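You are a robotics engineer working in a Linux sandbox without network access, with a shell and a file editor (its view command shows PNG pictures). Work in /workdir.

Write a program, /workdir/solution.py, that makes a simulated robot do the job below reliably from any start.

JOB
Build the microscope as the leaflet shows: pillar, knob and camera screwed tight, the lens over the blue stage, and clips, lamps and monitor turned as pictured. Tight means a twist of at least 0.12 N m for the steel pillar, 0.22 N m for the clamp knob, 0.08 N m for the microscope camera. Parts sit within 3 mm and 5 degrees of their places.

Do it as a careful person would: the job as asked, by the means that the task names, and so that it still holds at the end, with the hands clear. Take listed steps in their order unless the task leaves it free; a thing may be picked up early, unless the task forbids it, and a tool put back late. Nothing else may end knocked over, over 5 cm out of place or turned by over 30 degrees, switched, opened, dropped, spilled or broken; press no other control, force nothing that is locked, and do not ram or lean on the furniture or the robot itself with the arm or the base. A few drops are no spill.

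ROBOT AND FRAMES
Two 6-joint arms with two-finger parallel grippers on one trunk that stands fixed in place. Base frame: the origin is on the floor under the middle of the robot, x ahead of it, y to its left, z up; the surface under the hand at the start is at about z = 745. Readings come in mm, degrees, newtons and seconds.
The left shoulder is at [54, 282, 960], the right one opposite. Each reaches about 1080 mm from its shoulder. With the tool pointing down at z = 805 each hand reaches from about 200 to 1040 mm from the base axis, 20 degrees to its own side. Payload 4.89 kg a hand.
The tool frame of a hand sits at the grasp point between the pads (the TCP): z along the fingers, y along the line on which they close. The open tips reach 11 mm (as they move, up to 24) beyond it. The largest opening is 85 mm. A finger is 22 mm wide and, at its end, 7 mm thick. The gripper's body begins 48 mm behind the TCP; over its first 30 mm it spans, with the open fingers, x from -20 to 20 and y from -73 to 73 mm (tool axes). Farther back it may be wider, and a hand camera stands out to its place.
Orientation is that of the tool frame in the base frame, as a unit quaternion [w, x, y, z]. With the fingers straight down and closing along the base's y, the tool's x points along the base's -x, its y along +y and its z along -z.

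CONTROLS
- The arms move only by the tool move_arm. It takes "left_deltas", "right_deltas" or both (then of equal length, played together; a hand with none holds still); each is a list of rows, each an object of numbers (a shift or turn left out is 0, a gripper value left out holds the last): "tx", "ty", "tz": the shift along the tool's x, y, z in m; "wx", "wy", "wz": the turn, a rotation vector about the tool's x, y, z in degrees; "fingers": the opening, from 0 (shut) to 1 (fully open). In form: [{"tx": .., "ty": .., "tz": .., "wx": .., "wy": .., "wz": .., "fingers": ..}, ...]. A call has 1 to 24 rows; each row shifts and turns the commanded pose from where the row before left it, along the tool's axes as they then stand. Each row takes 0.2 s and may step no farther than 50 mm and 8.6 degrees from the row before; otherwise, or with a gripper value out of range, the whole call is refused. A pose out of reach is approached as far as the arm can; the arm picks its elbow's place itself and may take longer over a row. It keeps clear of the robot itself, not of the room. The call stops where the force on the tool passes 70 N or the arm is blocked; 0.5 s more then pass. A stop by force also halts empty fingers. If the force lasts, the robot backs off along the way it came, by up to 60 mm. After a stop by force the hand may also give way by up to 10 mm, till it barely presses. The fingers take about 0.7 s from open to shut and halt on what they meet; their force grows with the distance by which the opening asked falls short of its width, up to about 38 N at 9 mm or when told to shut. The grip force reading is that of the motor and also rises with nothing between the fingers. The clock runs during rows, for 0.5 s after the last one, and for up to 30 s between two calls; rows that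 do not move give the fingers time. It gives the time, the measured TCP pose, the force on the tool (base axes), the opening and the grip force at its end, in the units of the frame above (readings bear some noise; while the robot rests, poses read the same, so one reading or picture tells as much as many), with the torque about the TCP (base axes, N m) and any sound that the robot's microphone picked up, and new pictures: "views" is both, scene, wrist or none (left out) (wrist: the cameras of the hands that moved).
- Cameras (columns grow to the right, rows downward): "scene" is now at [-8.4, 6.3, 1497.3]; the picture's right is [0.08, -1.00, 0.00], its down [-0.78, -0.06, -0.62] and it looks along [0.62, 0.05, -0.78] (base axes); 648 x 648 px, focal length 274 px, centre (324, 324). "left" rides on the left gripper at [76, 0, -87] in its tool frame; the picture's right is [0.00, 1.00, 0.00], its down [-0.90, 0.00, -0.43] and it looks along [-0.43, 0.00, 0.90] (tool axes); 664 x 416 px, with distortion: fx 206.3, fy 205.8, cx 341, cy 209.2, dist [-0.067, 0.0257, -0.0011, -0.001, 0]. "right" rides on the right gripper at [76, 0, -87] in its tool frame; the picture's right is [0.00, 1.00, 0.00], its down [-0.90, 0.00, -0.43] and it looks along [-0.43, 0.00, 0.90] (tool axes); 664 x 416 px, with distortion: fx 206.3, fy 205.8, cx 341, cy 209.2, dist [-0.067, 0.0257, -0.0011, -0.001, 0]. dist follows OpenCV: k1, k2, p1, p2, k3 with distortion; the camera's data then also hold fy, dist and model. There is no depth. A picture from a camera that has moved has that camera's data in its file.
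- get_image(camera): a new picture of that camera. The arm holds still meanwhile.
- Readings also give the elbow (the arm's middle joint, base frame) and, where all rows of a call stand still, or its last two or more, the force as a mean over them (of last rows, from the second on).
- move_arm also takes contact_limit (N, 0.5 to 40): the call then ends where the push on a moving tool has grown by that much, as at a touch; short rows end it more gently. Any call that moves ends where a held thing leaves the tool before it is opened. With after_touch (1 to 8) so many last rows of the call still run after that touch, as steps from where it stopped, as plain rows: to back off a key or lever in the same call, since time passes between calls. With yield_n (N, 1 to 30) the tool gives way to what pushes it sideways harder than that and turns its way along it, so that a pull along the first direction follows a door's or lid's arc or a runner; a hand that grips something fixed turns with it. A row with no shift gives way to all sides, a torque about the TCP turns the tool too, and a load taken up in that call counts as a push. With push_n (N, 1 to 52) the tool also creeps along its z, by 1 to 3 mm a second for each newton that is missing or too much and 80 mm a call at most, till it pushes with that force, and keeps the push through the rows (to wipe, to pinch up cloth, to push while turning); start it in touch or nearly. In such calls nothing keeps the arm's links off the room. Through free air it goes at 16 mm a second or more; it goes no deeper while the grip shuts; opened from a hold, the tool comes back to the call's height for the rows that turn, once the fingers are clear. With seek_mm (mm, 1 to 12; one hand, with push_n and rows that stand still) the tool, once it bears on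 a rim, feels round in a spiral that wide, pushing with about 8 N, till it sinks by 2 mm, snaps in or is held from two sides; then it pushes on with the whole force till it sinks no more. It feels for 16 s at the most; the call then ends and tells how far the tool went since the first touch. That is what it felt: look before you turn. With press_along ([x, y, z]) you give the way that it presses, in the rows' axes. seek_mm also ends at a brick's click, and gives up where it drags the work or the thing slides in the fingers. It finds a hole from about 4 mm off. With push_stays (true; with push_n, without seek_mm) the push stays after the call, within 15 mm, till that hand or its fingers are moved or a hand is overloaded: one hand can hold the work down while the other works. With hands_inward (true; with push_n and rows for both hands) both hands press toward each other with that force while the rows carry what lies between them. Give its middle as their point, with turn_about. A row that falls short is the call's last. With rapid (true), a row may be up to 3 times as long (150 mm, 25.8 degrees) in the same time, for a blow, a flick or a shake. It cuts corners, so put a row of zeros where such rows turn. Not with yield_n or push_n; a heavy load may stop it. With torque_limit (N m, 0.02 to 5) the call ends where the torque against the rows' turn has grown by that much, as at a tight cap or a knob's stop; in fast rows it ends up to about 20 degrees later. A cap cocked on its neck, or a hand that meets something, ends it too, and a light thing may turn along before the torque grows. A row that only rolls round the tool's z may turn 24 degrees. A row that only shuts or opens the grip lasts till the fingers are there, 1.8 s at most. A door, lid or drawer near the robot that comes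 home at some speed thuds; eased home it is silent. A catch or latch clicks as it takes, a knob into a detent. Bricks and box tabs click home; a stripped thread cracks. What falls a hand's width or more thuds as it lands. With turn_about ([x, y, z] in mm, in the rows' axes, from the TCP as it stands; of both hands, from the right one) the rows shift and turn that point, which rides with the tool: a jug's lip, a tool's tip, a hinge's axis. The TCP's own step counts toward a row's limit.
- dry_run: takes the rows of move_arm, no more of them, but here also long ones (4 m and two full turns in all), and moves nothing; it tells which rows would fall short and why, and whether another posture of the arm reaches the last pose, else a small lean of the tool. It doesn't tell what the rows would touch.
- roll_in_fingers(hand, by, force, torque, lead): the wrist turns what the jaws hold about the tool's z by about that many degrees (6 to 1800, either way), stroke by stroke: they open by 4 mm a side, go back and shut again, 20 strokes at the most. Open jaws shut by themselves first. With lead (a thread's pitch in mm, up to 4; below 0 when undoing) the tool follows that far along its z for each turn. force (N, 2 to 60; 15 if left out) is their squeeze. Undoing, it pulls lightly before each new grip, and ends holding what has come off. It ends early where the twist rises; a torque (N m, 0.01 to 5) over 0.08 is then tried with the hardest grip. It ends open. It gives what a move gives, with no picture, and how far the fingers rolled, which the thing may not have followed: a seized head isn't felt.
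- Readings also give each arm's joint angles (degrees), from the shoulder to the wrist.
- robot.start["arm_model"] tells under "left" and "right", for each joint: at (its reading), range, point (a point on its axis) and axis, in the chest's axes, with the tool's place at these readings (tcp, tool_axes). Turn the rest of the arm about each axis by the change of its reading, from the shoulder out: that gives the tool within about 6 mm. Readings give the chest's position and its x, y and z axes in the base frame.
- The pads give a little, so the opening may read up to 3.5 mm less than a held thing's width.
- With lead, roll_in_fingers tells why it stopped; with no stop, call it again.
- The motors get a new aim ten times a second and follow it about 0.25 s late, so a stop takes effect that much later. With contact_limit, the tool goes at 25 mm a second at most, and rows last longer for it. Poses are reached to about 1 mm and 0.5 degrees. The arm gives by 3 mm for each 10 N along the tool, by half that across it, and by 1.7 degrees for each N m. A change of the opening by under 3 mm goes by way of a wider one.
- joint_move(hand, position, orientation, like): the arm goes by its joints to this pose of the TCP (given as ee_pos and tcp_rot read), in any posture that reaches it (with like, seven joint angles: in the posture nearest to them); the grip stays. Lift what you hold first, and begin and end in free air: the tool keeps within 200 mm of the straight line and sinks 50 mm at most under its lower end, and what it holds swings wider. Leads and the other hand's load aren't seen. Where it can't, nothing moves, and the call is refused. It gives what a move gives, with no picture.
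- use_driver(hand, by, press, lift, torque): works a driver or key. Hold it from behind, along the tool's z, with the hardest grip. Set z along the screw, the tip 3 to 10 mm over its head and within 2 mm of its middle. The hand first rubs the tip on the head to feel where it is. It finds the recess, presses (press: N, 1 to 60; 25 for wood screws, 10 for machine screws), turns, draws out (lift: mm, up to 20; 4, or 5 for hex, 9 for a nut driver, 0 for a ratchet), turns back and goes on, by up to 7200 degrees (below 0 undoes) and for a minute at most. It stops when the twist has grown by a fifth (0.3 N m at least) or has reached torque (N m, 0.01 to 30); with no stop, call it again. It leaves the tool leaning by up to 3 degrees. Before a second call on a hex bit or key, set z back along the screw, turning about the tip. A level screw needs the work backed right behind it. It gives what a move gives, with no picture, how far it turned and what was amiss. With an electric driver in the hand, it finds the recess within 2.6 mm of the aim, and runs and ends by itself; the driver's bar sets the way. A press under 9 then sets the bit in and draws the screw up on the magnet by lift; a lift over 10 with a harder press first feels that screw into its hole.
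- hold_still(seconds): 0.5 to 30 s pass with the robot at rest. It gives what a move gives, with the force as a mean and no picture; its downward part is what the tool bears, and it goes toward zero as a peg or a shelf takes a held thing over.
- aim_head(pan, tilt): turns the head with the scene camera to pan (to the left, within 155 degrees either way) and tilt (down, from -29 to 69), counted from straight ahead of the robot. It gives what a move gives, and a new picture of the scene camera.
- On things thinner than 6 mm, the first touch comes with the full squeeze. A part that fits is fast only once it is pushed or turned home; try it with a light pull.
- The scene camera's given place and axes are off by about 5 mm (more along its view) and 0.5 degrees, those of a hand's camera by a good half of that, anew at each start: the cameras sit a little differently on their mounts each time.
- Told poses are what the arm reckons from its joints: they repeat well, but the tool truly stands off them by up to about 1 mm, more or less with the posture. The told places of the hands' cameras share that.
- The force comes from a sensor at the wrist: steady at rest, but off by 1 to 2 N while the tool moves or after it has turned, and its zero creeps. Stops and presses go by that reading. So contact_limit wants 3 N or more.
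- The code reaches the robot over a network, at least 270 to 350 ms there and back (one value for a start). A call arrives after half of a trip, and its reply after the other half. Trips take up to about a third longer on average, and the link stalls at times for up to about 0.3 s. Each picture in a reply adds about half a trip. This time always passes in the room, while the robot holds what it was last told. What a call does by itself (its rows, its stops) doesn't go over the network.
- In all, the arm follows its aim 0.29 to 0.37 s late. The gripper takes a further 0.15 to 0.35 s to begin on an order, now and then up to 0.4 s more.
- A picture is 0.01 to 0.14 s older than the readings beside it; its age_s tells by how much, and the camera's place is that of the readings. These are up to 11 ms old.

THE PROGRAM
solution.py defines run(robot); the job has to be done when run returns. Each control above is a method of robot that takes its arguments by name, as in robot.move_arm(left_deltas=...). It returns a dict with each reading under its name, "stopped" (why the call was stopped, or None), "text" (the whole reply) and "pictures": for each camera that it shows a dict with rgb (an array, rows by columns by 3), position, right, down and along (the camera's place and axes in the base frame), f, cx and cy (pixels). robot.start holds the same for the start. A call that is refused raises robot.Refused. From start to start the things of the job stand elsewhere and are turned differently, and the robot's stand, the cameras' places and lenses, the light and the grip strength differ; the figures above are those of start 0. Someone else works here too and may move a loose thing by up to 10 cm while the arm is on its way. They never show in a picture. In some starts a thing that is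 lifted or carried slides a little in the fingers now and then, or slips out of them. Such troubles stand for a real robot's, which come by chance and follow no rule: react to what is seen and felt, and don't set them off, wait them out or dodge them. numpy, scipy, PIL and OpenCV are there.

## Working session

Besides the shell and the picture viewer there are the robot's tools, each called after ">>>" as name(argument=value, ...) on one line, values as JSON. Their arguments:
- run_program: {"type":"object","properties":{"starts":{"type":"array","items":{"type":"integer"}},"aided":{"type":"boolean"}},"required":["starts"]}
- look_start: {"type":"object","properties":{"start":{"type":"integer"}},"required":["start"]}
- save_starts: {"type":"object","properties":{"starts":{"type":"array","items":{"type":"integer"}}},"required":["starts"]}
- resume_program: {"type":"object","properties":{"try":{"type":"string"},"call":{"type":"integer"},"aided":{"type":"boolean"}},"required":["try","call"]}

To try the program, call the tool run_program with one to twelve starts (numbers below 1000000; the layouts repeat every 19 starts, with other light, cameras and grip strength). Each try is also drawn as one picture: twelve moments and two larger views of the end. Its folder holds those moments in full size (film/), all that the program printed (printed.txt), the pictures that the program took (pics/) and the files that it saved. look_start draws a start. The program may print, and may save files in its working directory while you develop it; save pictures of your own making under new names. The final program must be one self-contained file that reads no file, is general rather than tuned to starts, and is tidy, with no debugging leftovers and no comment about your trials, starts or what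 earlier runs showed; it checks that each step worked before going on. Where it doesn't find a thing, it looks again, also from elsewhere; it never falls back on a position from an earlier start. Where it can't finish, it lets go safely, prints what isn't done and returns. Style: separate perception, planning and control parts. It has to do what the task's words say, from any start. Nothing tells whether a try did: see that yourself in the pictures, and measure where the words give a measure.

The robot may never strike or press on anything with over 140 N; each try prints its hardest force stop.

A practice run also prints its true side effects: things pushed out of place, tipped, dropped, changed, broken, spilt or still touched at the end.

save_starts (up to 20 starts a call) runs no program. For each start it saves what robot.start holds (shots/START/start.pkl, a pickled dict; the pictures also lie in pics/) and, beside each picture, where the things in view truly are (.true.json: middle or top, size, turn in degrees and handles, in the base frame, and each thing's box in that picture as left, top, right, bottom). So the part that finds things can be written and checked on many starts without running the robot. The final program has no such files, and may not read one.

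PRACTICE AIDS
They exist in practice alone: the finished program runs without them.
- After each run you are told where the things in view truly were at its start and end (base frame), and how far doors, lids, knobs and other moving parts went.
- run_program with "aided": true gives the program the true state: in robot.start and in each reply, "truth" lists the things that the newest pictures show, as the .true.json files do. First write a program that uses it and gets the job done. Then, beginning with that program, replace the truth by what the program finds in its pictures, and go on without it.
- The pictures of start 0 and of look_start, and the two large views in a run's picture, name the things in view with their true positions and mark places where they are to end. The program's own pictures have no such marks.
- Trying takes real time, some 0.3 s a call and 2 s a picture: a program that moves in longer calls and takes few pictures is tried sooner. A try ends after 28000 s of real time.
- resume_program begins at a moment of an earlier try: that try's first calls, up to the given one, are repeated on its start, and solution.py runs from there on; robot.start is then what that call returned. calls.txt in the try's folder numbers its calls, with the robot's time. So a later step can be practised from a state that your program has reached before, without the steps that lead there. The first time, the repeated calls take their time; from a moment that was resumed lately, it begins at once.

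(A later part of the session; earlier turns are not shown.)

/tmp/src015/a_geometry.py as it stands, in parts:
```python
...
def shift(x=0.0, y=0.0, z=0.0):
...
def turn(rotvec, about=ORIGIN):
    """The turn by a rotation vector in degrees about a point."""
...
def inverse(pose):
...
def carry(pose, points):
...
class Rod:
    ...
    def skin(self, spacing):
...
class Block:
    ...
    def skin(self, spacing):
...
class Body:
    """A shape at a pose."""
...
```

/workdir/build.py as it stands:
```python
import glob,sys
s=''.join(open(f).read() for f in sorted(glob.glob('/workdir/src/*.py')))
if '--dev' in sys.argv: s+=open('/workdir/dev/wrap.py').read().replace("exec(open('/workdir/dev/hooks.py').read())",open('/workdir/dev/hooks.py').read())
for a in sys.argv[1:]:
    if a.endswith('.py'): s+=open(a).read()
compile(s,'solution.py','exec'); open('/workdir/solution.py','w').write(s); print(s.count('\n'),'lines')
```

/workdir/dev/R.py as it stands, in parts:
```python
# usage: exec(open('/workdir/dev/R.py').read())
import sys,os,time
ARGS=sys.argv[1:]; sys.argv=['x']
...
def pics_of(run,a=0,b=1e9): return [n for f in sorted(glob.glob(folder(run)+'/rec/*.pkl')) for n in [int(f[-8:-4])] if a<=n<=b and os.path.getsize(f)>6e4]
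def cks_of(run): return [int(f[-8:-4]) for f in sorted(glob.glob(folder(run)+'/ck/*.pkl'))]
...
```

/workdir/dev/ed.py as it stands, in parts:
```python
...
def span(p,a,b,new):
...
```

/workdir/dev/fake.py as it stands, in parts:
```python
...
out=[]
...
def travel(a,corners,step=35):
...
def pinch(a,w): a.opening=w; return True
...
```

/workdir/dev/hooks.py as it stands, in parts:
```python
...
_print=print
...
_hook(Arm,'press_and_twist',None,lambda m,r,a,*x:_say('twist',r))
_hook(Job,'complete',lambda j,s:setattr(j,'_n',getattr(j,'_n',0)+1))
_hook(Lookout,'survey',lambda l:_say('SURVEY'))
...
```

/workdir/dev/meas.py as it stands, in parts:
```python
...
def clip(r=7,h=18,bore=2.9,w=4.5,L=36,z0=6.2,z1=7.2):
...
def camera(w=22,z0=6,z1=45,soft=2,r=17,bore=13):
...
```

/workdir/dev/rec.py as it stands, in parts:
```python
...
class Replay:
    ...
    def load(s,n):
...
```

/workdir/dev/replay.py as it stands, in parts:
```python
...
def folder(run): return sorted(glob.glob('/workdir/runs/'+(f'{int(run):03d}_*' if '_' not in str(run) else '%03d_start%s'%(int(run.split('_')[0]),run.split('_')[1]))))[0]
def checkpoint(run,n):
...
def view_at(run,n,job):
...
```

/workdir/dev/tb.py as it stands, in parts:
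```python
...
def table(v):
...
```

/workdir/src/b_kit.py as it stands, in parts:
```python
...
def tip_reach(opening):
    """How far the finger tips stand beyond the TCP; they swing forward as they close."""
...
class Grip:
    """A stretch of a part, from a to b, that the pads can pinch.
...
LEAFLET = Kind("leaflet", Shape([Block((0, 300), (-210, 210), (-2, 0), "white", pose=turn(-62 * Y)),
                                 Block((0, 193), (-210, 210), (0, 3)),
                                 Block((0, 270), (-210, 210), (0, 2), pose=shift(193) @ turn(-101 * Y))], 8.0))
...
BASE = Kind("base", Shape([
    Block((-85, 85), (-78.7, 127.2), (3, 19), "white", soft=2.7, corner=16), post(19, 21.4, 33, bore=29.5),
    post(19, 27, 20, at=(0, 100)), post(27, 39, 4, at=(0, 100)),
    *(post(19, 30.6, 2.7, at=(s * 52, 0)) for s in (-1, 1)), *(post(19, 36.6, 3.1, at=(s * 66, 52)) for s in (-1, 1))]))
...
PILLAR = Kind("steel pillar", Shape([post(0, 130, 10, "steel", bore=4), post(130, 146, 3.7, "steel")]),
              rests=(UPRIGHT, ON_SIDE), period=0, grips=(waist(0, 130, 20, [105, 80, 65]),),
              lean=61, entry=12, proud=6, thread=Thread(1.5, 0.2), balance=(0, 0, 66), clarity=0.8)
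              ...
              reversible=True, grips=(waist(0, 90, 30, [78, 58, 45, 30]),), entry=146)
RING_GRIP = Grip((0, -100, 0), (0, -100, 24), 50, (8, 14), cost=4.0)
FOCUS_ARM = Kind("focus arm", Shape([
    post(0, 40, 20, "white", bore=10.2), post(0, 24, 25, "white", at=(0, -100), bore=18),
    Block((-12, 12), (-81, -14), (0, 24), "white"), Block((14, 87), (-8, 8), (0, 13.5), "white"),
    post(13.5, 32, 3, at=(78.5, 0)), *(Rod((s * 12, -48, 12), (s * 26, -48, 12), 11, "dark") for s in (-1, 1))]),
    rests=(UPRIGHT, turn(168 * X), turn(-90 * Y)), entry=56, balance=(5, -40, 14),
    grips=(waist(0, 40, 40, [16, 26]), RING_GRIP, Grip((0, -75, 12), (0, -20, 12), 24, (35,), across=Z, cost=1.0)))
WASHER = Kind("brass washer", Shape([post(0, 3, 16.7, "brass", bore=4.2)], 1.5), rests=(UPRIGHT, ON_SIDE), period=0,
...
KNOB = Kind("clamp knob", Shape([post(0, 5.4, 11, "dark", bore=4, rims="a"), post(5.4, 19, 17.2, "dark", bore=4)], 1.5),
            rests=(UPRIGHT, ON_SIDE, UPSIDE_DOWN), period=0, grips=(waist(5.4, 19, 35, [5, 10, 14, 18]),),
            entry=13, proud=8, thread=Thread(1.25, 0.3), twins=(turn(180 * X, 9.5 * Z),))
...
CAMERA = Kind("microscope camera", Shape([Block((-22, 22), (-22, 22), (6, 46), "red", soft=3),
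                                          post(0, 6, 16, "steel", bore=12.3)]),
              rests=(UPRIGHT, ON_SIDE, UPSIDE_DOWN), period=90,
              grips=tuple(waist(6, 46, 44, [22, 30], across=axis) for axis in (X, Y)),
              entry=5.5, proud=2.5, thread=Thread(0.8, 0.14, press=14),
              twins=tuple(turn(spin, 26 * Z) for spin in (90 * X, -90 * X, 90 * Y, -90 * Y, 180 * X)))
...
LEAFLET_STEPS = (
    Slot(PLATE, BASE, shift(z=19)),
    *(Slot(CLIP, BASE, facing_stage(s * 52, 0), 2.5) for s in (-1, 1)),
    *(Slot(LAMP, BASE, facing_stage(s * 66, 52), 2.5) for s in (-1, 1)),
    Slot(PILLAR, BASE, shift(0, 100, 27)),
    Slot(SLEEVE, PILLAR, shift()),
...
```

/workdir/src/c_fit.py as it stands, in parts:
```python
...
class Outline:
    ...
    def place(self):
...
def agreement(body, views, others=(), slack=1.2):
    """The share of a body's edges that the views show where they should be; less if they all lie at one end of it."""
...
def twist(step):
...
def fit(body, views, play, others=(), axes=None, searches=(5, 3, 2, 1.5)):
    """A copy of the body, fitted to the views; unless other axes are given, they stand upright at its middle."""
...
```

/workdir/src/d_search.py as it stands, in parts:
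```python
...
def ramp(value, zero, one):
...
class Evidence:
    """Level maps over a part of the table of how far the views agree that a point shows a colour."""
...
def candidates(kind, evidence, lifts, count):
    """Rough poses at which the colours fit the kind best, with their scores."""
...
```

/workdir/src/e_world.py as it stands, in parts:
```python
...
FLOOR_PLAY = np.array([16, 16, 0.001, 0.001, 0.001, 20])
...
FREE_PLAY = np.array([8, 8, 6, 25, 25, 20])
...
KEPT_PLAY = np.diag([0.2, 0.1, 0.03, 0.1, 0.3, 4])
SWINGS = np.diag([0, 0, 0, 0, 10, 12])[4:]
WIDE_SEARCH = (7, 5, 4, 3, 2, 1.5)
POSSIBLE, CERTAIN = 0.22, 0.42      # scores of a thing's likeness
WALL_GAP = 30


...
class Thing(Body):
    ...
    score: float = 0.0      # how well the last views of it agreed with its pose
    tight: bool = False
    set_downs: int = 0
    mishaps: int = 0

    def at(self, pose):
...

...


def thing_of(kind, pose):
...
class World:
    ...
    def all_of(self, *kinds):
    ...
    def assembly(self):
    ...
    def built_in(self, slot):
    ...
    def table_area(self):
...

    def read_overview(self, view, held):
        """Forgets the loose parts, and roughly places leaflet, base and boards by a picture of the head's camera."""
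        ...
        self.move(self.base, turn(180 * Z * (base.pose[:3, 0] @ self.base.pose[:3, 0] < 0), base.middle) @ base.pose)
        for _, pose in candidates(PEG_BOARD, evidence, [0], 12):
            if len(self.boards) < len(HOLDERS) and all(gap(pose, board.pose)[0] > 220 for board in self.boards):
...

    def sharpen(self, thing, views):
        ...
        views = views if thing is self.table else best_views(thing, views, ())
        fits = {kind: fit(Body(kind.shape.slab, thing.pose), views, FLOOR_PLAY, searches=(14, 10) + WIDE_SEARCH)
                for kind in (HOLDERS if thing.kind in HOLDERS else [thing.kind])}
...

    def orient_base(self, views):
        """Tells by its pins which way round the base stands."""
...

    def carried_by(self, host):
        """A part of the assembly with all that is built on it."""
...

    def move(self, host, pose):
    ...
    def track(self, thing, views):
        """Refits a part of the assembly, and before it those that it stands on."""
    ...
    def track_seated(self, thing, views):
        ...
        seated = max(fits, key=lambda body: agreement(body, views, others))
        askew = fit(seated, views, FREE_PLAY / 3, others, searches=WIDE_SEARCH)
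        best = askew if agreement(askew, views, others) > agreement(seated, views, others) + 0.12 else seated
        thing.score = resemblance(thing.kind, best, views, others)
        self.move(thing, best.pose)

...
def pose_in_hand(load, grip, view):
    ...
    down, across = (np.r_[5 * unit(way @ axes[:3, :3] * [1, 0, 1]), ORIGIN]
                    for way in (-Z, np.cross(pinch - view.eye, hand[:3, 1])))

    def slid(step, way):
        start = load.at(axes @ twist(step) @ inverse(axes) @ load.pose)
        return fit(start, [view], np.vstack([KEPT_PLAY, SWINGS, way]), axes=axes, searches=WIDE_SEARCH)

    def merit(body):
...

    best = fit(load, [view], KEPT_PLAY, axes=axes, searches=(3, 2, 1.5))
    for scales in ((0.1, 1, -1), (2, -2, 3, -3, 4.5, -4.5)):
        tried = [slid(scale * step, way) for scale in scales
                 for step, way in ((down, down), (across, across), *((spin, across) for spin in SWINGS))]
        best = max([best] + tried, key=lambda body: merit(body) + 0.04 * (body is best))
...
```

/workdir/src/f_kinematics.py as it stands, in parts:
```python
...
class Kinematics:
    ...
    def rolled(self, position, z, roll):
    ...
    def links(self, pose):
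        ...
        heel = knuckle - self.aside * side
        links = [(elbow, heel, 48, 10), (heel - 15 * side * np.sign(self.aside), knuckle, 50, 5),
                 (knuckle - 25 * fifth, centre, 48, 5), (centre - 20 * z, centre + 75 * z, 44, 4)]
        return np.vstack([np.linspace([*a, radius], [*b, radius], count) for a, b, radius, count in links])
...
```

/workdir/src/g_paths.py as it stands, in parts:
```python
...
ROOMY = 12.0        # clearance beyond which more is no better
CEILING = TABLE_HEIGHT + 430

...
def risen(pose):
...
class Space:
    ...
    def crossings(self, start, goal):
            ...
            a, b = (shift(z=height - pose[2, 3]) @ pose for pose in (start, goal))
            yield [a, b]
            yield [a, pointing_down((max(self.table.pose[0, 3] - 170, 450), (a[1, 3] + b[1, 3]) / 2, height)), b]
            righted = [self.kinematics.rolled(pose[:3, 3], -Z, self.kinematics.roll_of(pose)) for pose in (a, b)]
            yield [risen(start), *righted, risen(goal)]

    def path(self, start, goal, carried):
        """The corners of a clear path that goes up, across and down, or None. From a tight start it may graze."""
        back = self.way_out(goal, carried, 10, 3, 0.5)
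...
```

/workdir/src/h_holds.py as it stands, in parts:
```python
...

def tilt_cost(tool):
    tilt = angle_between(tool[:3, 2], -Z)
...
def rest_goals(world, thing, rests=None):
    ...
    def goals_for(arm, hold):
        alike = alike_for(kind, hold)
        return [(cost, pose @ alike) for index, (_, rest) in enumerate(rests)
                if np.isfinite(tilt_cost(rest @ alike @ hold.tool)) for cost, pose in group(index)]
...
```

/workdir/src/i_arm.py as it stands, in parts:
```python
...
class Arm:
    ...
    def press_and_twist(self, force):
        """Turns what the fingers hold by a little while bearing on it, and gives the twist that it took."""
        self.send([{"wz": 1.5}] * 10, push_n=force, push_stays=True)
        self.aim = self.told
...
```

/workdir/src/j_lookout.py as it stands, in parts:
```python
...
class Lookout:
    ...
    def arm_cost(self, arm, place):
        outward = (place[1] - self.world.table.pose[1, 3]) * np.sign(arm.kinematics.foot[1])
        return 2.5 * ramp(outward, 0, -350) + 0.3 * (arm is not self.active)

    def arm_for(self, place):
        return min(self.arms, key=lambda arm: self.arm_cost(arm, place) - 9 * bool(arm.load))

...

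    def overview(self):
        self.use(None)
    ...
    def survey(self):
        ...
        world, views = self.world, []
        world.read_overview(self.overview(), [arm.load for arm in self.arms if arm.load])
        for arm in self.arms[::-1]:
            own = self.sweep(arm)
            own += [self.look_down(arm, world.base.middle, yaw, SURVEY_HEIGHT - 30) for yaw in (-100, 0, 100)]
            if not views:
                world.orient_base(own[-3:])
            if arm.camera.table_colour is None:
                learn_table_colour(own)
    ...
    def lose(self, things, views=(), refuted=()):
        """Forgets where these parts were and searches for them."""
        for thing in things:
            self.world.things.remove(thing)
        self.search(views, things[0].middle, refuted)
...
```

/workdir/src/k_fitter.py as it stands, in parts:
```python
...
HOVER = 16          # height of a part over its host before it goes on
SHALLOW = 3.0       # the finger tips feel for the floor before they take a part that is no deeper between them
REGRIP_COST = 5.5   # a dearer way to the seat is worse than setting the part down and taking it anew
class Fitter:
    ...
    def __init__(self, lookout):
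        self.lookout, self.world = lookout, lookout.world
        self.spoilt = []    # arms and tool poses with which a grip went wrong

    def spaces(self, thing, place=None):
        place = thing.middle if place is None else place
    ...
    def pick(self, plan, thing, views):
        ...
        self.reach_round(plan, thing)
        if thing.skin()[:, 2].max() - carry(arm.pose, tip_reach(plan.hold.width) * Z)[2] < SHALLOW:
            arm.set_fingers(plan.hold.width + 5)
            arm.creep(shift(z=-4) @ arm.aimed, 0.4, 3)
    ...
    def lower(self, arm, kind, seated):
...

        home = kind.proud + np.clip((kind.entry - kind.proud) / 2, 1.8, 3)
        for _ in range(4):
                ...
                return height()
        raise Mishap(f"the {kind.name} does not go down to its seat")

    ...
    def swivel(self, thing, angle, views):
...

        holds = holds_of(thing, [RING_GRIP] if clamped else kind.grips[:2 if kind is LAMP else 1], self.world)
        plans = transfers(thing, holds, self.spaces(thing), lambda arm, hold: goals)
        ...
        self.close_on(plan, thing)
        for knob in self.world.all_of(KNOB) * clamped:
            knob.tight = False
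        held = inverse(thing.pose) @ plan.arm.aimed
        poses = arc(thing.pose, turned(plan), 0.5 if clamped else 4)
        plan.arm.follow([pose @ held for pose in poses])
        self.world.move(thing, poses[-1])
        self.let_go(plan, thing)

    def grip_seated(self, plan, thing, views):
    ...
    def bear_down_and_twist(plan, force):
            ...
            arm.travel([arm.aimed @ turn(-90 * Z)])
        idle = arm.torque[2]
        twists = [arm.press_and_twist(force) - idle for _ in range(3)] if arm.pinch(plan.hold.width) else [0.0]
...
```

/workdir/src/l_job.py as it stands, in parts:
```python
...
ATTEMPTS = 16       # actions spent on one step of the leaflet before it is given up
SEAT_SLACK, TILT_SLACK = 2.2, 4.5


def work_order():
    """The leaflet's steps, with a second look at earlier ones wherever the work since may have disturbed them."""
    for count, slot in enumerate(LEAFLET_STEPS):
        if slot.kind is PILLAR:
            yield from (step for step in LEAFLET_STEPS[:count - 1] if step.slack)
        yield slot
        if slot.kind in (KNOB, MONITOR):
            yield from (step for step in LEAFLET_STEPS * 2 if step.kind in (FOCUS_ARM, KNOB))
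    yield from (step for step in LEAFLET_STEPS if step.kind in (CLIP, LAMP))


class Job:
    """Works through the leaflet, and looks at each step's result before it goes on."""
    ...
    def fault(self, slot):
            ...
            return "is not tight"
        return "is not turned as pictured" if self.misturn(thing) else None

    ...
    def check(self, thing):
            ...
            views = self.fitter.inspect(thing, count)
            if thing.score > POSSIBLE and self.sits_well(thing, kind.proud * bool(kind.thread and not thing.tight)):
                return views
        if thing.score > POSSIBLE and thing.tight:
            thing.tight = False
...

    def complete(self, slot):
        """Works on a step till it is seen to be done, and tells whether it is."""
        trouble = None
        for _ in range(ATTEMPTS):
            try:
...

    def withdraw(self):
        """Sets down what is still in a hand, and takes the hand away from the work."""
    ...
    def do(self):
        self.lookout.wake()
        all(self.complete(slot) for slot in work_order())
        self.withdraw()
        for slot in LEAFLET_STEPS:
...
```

```bash
cd /workdir && export OMP_NUM_THREADS=1 && python3 - <<'E'
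import sys; sys.path.insert(0,'/workdir/dev'); from ed import *
# 1 floor feeling by the planned depth
sub('k','''        if thing.skin()[:, 2].max() - carry(arm.pose, tip_reach(plan.hold.width) * Z)[2] < SHALLOW:
''','''        tips = carry(thing.pose @ plan.hold.tool, tip_reach(plan.hold.width) * Z)
        if thing.skin()[:, 2].max() - tips[2] < SHALLOW:
''')
sub('k','SHALLOW = 3.0 ','SHALLOW = 2.6 ')
# 2 lower
span('k','        home = kind.proud','        raise Mishap(f"the {kind.name} does not go down','''        home, start = kind.proud + np.clip((kind.entry - kind.proud) / 2, 1.8, 3), arm.aimed
        for _ in range(4):
            stages = [(max(kind.entry - 19, kind.proud - 1.5), 1), (kind.proud + 8, 3), (kind.proud - 1.5, 1)]
            if all(down_to(*stage) for stage in stages) or height() < home:
                return height()
            caught = height()
            arm.seek(8)
            if height() < min(home, caught - 1):
                return height()
            if height() > max(caught - 1, kind.entry - 2):
                arm.travel([shift(z=4) @ arm.aimed, start], 2)
''')
# 3 no spin for round parts
sub('e','''    def slid(step, way):
        start = load.at(axes @ twist(step) @ inverse(axes) @ load.pose)
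        return fit(start, [view], np.vstack([KEPT_PLAY, SWINGS, way]), axes=axes, searches=WIDE_SEARCH)
''','''    kept, swings = (KEPT_PLAY, SWINGS) if load.kind.period else (KEPT_PLAY[:-1], SWINGS[:-1])

    def slid(step, way):
        start = load.at(axes @ twist(step) @ inverse(axes) @ load.pose)
        return fit(start, [view], np.vstack([kept, swings, way]), axes=axes, searches=WIDE_SEARCH)
''')
sub('e','''hand[:3, 1])))

    kept''','''hand[:3, 1])))
    kept''')
sub('e','best = fit(load, [view], KEPT_PLAY,','best = fit(load, [view], kept,')
sub('e','for spin in SWINGS))]','for spin in swings))]')
# 4 askew from several starts
sub('e','''        askew = fit(seated, views, FREE_PLAY / 3, others, searches=WIDE_SEARCH)
        best = askew if agreement(askew, views, others) > agreement(seated, views, others) + 0.12 else seated
''','''        beside = [shift(*carry(turn(bearing * Z), (6, 0, 2))) @ starts[0] for bearing in range(0, 360, 60)]
        beside *= bool(agreement(seated, views, others) < CERTAIN + 0.15)
        askew = [fit(thing.at(pose), views, FREE_PLAY / 3, others, searches=WIDE_SEARCH) for pose in [seated.pose] + beside]
        best = max([seated] + askew, key=lambda body: agreement(body, views, others) + 0.12 * (body is seated))
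''')
# 5 crossings, own side
sub('g','''            yield [risen(start), *righted, risen(goal)]
''','''            yield [risen(start), *righted, risen(goal)]
            yield [risen(start), open_air, risen(goal)]
        yield [risen(start), risen(goal)]
''')
sub('g','''            yield [a, b]
            yield [a, pointing_down((max(self.table.pose[0, 3] - 170, 450), (a[1, 3] + b[1, 3]) / 2, height)), b]
            righted = [self.kinematics.rolled(pose[:3, 3], -Z, self.kinematics.roll_of(pose)) for pose in (a, b)]
''','''            open_air = pointing_down((max(self.table.pose[0, 3] - 170, 450), (a[1, 3] + b[1, 3]) / 2, height))
            righted = [self.kinematics.rolled(pose[:3, 3], -Z, self.kinematics.roll_of(pose)) for pose in (a, b)]
            yield [a, b]
            yield [a, open_air, b]
''')
sub('h','''def tilt_cost(tool):''','''def side_cost(world, arm, place):
    """Rises as a place lies farther on the other arm's side of the table."""
    return 2.5 * ramp((place[1] - world.table.pose[1, 3]) * np.sign(arm.kinematics.foot[1]), 0, -350)


def tilt_cost(tool):''')
sub('h','''        return [(cost, pose @ alike) for index,''','''        return [(cost + side_cost(world, arm, pose[:3, 3]), pose @ alike) for index,''')
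span('j','        outward = (place[1]','\n    def arm_for','        return side_cost(self.world, arm, place) + 0.3 * (arm is not self.active)\n')
# 6 base
span('e','    def read_overview','        for _, pose in candidates(PEG','''    def read_overview(self, view):
        """Forgets the loose parts, and roughly places leaflet, base and boards by a picture of the head's camera."""
        evidence = Evidence([view], *self.table_area(), 5)
        leaflet, base = (fit(Body(kind.shape.slab, candidates(kind, evidence, [0], 1)[0][1]), [view], FLOOR_PLAY)
                         for kind in (LEAFLET, BASE))
        self.things = [thing_of(LEAFLET, leaflet.pose), *self.assembly]
        if len(self.assembly) == 1:
            self.base.pose = base.pose
''')
span('e','    def orient_base','    def carried_by','''    def locate_base(self, views):
        """Finds the base within a hand's width of where it was thought to be. Its pins tell which way round it is."""
        base, play = self.base, np.array([3, 3, 2, 0.01, 0.01, 1])
        starts = [shift(x, y) @ turn(yaw * Z, base.middle) @ base.pose
                  for x, y in itertools.product(range(-90, 91, 30), repeat=2) for yaw in (0, 90) if np.hypot(x, y) < 100]
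        slab = max((fit(Body(base.shape.slab, pose), views, FLOOR_PLAY, searches=WIDEST_SEARCH) for pose in starts),
                   key=lambda body: agreement(body, views))

        def likeness_turned(yaw):
            self.move(base, turn(yaw * Z, slab.middle) @ slab.pose)
            bodies = [Body(base.shape.fittings, base.pose)] + self.assembly[1:]
            return sum(agreement(fit(body, views, play), views) for body in bodies)

        self.move(base, turn(max((0, 180), key=likeness_turned) * Z, slab.middle) @ slab.pose)

''')
sub('e','searches=(14, 10) + WIDE_SEARCH)','searches=WIDEST_SEARCH)')
sub('e','POSSIBLE, CERTAIN','WIDEST_SEARCH = (14, 10) + WIDE_SEARCH\nPOSSIBLE, CERTAIN')
sub('j','world.read_overview(self.overview(), [arm.load for arm in self.arms if arm.load])','world.read_overview(self.overview())')
sub('j','''            own = self.sweep(arm)
            own += [self.look_down(arm, world.base.middle, yaw, SURVEY_HEIGHT - 30) for yaw in (-100, 0, 100)]
            if not views:
                world.orient_base(own[-3:])
''','''            own = self.sweep(arm) + self.views_of_base(arm)
            if not views:
                world.locate_base(own[-3:])
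''')
sub('j','''    def overview(self):''','''    def views_of_base(self, arm):
        return [self.look_down(arm, self.world.base.middle, yaw, SURVEY_HEIGHT - 30) for yaw in (-100, 0, 100)]

    def overview(self):''')
span('j','        for thing in things:\n            self.world.things.remove',None,'''        self.world.things = [thing for thing in self.world.things if thing not in things]
        self.search(views, things[0].middle, refuted)

    def make_sure_of_base(self):
        """To be called when the base has been tracked: if the views did not show it, it is looked for anew."""
        if self.world.base.score < LIKELY:
            views = self.views_of_base(self.active)
            self.world.locate_base(views)
            self.world.track(self.world.base, views)
            raise Mishap("the base was not where it had been seen")
''')
# 7 margins
sub('e','WALL_GAP = 30\n','')
sub('g','CEILING =','WALL_GAP = 24       # how far the arm may reach over the table\'s far and left edges, where the walls are\nCEILING =')
sub('f','''        links = [(elbow, heel, 48, 10), (heel - 15 * side * np.sign(self.aside), knuckle, 50, 5),
                 (knuckle - 25 * fifth, centre, 48, 5), (centre - 20 * z, centre + 75 * z, 44, 4)]''','''        links = [(elbow, heel, 52, 12), (heel - 15 * side * np.sign(self.aside), knuckle, 53, 6),
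                 (knuckle - 25 * fifth, centre, 52, 6), (centre - 20 * z, centre + 75 * z, 47, 5)]''')
# 8 swivel
sub('b','''RING_GRIP = Grip((0, -100, 0), (0, -100, 24), 50, (8, 14), cost=4.0)
''','''LEVER_GRIPS = (Grip((0, -100, 0), (0, -100, 24), 50, (8, 14), cost=4.0),
               Grip((0, -48, 1), (0, -48, 23), 52, (5, 9), across=X, cost=6.0))
''')
sub('b','RING_GRIP, Grip','*LEVER_GRIPS, Grip')
sub('k','[RING_GRIP] if','LEVER_GRIPS if')
sub('k','''        for knob in self.world.all_of(KNOB) * clamped:
            knob.tight = False
''','')
sub('k','''        self.world.move(thing, poses[-1])
''','''        self.world.move(thing, poses[-1])
        self.swivels += 1
''')
sub('k','''grip went wrong
''','''grip went wrong
        self.swivels = 0
''')
# 9 twist
span('k','        idle = arm.torque[2]',None,'''        twist = arm.press_and_twist(force) if arm.pinch(plan.hold.width) else arm.torque[2]
        arm.set_fingers(clear_of_corners)
        return twist - arm.torque[2]
''')
sub('i','self.send([{"wz": 1.5}] * 10,','self.send([{"wz": 1.5}] * 20,')
sub('i','and gives the twist that it took."""','and gives the wrist\'s torque at the end."""')
span('l','def work_order','class Job','''def work_order():
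    """The leaflet's steps, with a second look at earlier ones wherever the work since may have disturbed them."""
    for count, slot in enumerate(LEAFLET_STEPS):
        if slot.kind is PILLAR:
            yield from (step for step in LEAFLET_STEPS[:count - 1] if step.slack)
        yield slot
        if slot.kind in (KNOB, CAMERA):
            yield from (step for step in LEAFLET_STEPS if step.kind is FOCUS_ARM)


''')
sub('l','''        all(self.complete(slot) for slot in work_order())
''','''        if all(self.complete(slot) or self.fault(slot) == MISTURNED for slot in work_order()):
            self.true_up()
''')
sub('l','''    def withdraw(self):''','''    def true_up(self):
        """Goes over the parts that have to point a certain way, till none of them needs another touch."""
        for _ in range(3):
            swivels = self.fitter.swivels
            for slot in (slot for slot in LEAFLET_STEPS if slot.slack):
                self.complete(slot, ATTEMPTS // 3)
            if self.fitter.swivels == swivels:
                break

    def withdraw(self):''')
sub('l','def complete(self, slot):','def complete(self, slot, attempts=ATTEMPTS):')
sub('l','in range(ATTEMPTS):','in range(attempts):')
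sub('l','return "is not turned as pictured" if','return MISTURNED if')
sub('l','2.2, 4.5\n','2.2, 4.5\nMISTURNED = "is not turned as pictured"\n')
sub('l','''            if thing.score > POSSIBLE and self.sits_well(thing, kind.proud * bool(kind.thread and not thing.tight)):
                return views
''','''            seen = thing.score > (POSSIBLE / 2 if thing.proven else POSSIBLE)
            if seen and self.sits_well(thing, kind.proud * bool(kind.thread and not thing.tight)):
                thing.proven = True
                return views
        thing.proven = False
''')
sub('e','''    tight: bool = False
''','''    proven: bool = False    # whether it has been seen on its seat
    tight: bool = False
''')
sub('/workdir/dev/hooks.py',"lambda j,s:setattr","lambda j,s,*a:setattr")
E
grep -n "twist" src/k_*.py; python3 build.py --dev; cat > /tmp/t.py <<'E'
exec(open('/workdir/dev/R.py').read())
for run,n in (('16_55',60),('16_53',274),('16_53',128),('16_48',0)):
    n=n or int([l for l in open(folder(run)+'/trace.txt') if ' seated ' in l][0].split()[0])
    c=max(k for k in cks_of(run) if k<n)
    job=checkpoint(run,c); w=job.world; slot=LEAFLET_STEPS[0]; th=w.built_in(slot)
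    V=[view_at(run,k,job) for k in pics_of(run,c+1,n)]
    w.track_seated(th,V)
E
python3 /tmp/t.py; time python3 dev/replay.py 16_54 0 37 | cut -c1-200
```

```text
320:            tight = self.bear_down_and_twist(plan, thread.press) > thread.torque
328:    def bear_down_and_twist(plan, force):
329:        """Tightens a square part whose host would turn along if it were not pressed down. Gives the twist that it took."""
334:        twist = arm.press_and_twist(force) if arm.pinch(plan.hold.width) else arm.torque[2]
336:        return twist - arm.torque[2]
2635 lines
   0 seated  stage plate sc0.68 tilt3 err[ 141.8 -317.5    4.4] truetilt0 off seat [ -4.4 1.3 3.6 -3.9 1.9 178.7]
   0 seated  stage plate sc0.65 tilt5 err[  86.  -387.6    2.6] truetilt0 off seat [-4.4 5.1 1.7 1.2 -5.8 81.8]
   0 seated  stage plate sc0.63 tilt6 err[  86.7 -390.2    2.6] truetilt0 off seat [ -3.8 2.3 1.8 -4. -6.5 110.8]
   0 seated  stage plate sc0.68 tilt0 err[  16.9 -360.     0.9] truetilt0 off seat [ 0.4 0.3 0.2 0. -0. 67.6]
   2 ==  stage plate cpu1
   2 SURVEY
  19 calib [ 0.8 -2.6 2.4 0.2 -0. -0. ] [647.9   1.2 742.4] 87.4
  19   track base 0.73 [-0. -0. -0. -0. -0. -0.]
  36 calib [ 1.5 1.1 -1. 0.1 0. -0. ] [647.3   2.3 744.5] 87.6
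  36   track base 0.72 [ 0. -0. 0. -0. 0. 0.2]
  36 stock missing []
end of record
real	0m37.549s
user	0m37.366s
sys	0m0.113s
```

```bash
cd /workdir && export OMP_NUM_THREADS=1 && cat dev/t_plan2.py; cat > dev/t_swivel.py <<'E'
exec(open('/workdir/dev/R.py').read()); exec(open('/workdir/dev/fake.py').read())
for run in ARGS:
    res=[]
    for slot in [s for s in LEAFLET_STEPS if s.slack]:
        job=checkpoint(run,9999); w=job.world; th=w.built_in(slot); out.clear()
        try: job.fitter.swivel(th,2 if slot.kind is FOCUS_ARM else 6,[])
        except Mishap as e: out.append(str(e))
        res.append(slot.kind.name.split()[-1]+':'+' '.join(out[1:]))
    _print(run,*res,flush=True)
E
python3 dev/t_swivel.py 16_47 16_48 16_49 16_51 16_53 16_55 15_45 & python3 dev/t_plan2.py 16_51 16_54 16_56 16_49 | cut -c1-420; wait
```

```text
exec(open('/workdir/dev/R.py').read()); exec(open('/workdir/dev/fake.py').read())
for run in ARGS:
    job=checkpoint(run,cks_of(run)[1]); out.clear(); t0=time.time()
    try:
        for slot in work_order():
            if not job.world.built_in(slot): out.append('|'+slot.kind.name.split()[-1][:3])
            assert any(job.advance(slot) for _ in range(8))
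    except (Mishap,AssertionError) as e: out.append('BAD '+str(e))
    _print(run,' '.join(out),'%.0fs'%(time.time()-t0),flush=True)Traceback (most recent call last):
  File "/workdir/dev/t_swivel.py", line 6, in <module>
    try: job.fitter.swivel(th,2 if slot.kind is FOCUS_ARM else 6,[])
         ~~~~~~~~~~~~~~~~~^^^^^^^^^^^^^^^^^^^^^^^^^^^^^^^^^^^^^^^^^^
  File "wrap.py", line 35, in g
  File "wrap.py", line 35, in g
  File "/workdir/src/k_fitter.py", line 291, in swivel
    self.swivels += 1
    ^^^^^^^^^^^^
AttributeError: 'Fitter' object has no attribute 'swivels'. Did you mean: 'swivel'?
Traceback (most recent call last):
  File "/workdir/dev/t_plan2.py", line 7, in <module>
    assert any(job.advance(slot) for _ in range(8))
           ~~~^^^^^^^^^^^^^^^^^^^^^^^^^^^^^^^^^^^^^
  File "/workdir/dev/t_plan2.py", line 7, in <genexpr>
    assert any(job.advance(slot) for _ in range(8))
               ~~~~~~~~~~~^^^^^^
  File "wrap.py", line 35, in g
  File "/workdir/src/l_job.py", line 97, in advance
    self.fitter.swivel(thing, self.misturn(thing), views)
    ~~~~~~~~~~~~~~~~~~^^^^^^^^^^^^^^^^^^^^^^^^^^^^^^^^^^^
  File "wrap.py", line 35, in g
  File "wrap.py", line 35, in g
  File "/workdir/src/k_fitter.py", line 291, in swivel
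    self.swivels += 1
    ^^^^^^^^^^^^
AttributeError: 'Fitter' object has no attribute 'swivels'. Did you mean: 'swivel'?
```

```bash
cd /workdir && export OMP_NUM_THREADS=1 && echo "Fitter.swivels=0" >> dev/hooks.py; python3 dev/t_swivel.py 16_47 16_48 16_49 16_51 16_53 16_55 15_45 2>&1 | tail & python3 dev/t_plan2.py 16_51 16_54 16_56 16_49 2>&1 | cut -c1-420 | tail; wait
```

```text
16_47 clip:l15/1.3 clip:l30/1.1 lamp:l15/0.4 lamp:r30/0.6 arm:l0/7.6 monitor:r0/0.0
16_48 clip:l30/1.3 clip:l30/1.1 lamp:l15/0.4 lamp:r30/0.6 arm:l0/6.9 monitor:r0/0.0
16_49 clip:r30/1.3 clip:r30/1.4 lamp:r15/0.4 lamp:r30/0.6 arm:r0/7.4 monitor:r0/0.0
16_51 clip:r30/1.0 clip:l30/1.1 lamp:r15/0.4 lamp:l30/0.6 arm:r0/7.7 monitor:l0/0.0
16_53 clip:r15/1.1 clip:r30/1.5 lamp:r15/0.4 lamp:r30/0.6 arm:r60/7.0 monitor:r0/0.0
16_55 clip:l30/1.0 clip:r30/1.0 lamp:l15/0.4 lamp:r30/0.6 arm:l0/7.7 monitor:l0/0.0
15_45 clip:r30/1.1 clip:r30/1.2 lamp:l15/0.4 lamp:r30/0.6 arm:r0/8.0 monitor:r0/0.0
16_51 |cli l15/0.2 |cli l15/0.5 |lam l60/0.9 |lam l60/1.0 T-75 l0/0.4 |pil r0/0.0 r0/0.0 |sle r15/0.2 |arm r0/0.1 |was l0/0.0 |kno r0/0.0 r0/0.0 |len r0/0.5 |cam - - - r45/1.0 r90/0.5 DOWN90 - r45/1.0 DOWN0 r0/0.0 r0/0.0 |mon l0/0.0 22s
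16_54 |pla r0/0.9 |cli l0/0.2 |cli l0/0.2 |lam l45/1.6 T44 l0/0.4 |lam l60/0.7 |pil - - - - - BAD there is no way to take the steel pillar 10s
16_56 |pla DOWN0 l0/0.8 |cli l0/0.2 |cli l0/0.2 |lam l45/1.2 |lam - - l60/1.2 l90/0.5 DOWN90 l60/1.2 T59 l0/0.4 |pil r0/0.0 l0/0.0 |sle r15/0.2 |arm r0/0.1 |was l0/0.0 |kno l0/0.0 l0/0.0 |len r0/0.5 |cam r0/0.0 r0/0.0 |mon l0/0.0 22s
16_49 |cli l0/0.2 |cli l0/0.2 |lam l45/1.5 |lam l45/1.3 |pil r0/0.0 r0/0.0 |sle - - - r45/1.0 r75/0.5 DOWN90 - r45/1.0 DOWN0 r15/0.2 |arm r0/0.2 |was l0/0.0 |kno r0/0.0 r0/0.0 |len - r60/1.5 DOWN0 r0/0.5 |cam r0/0.0 l0/0.0 |mon l0/0.0 26s
```

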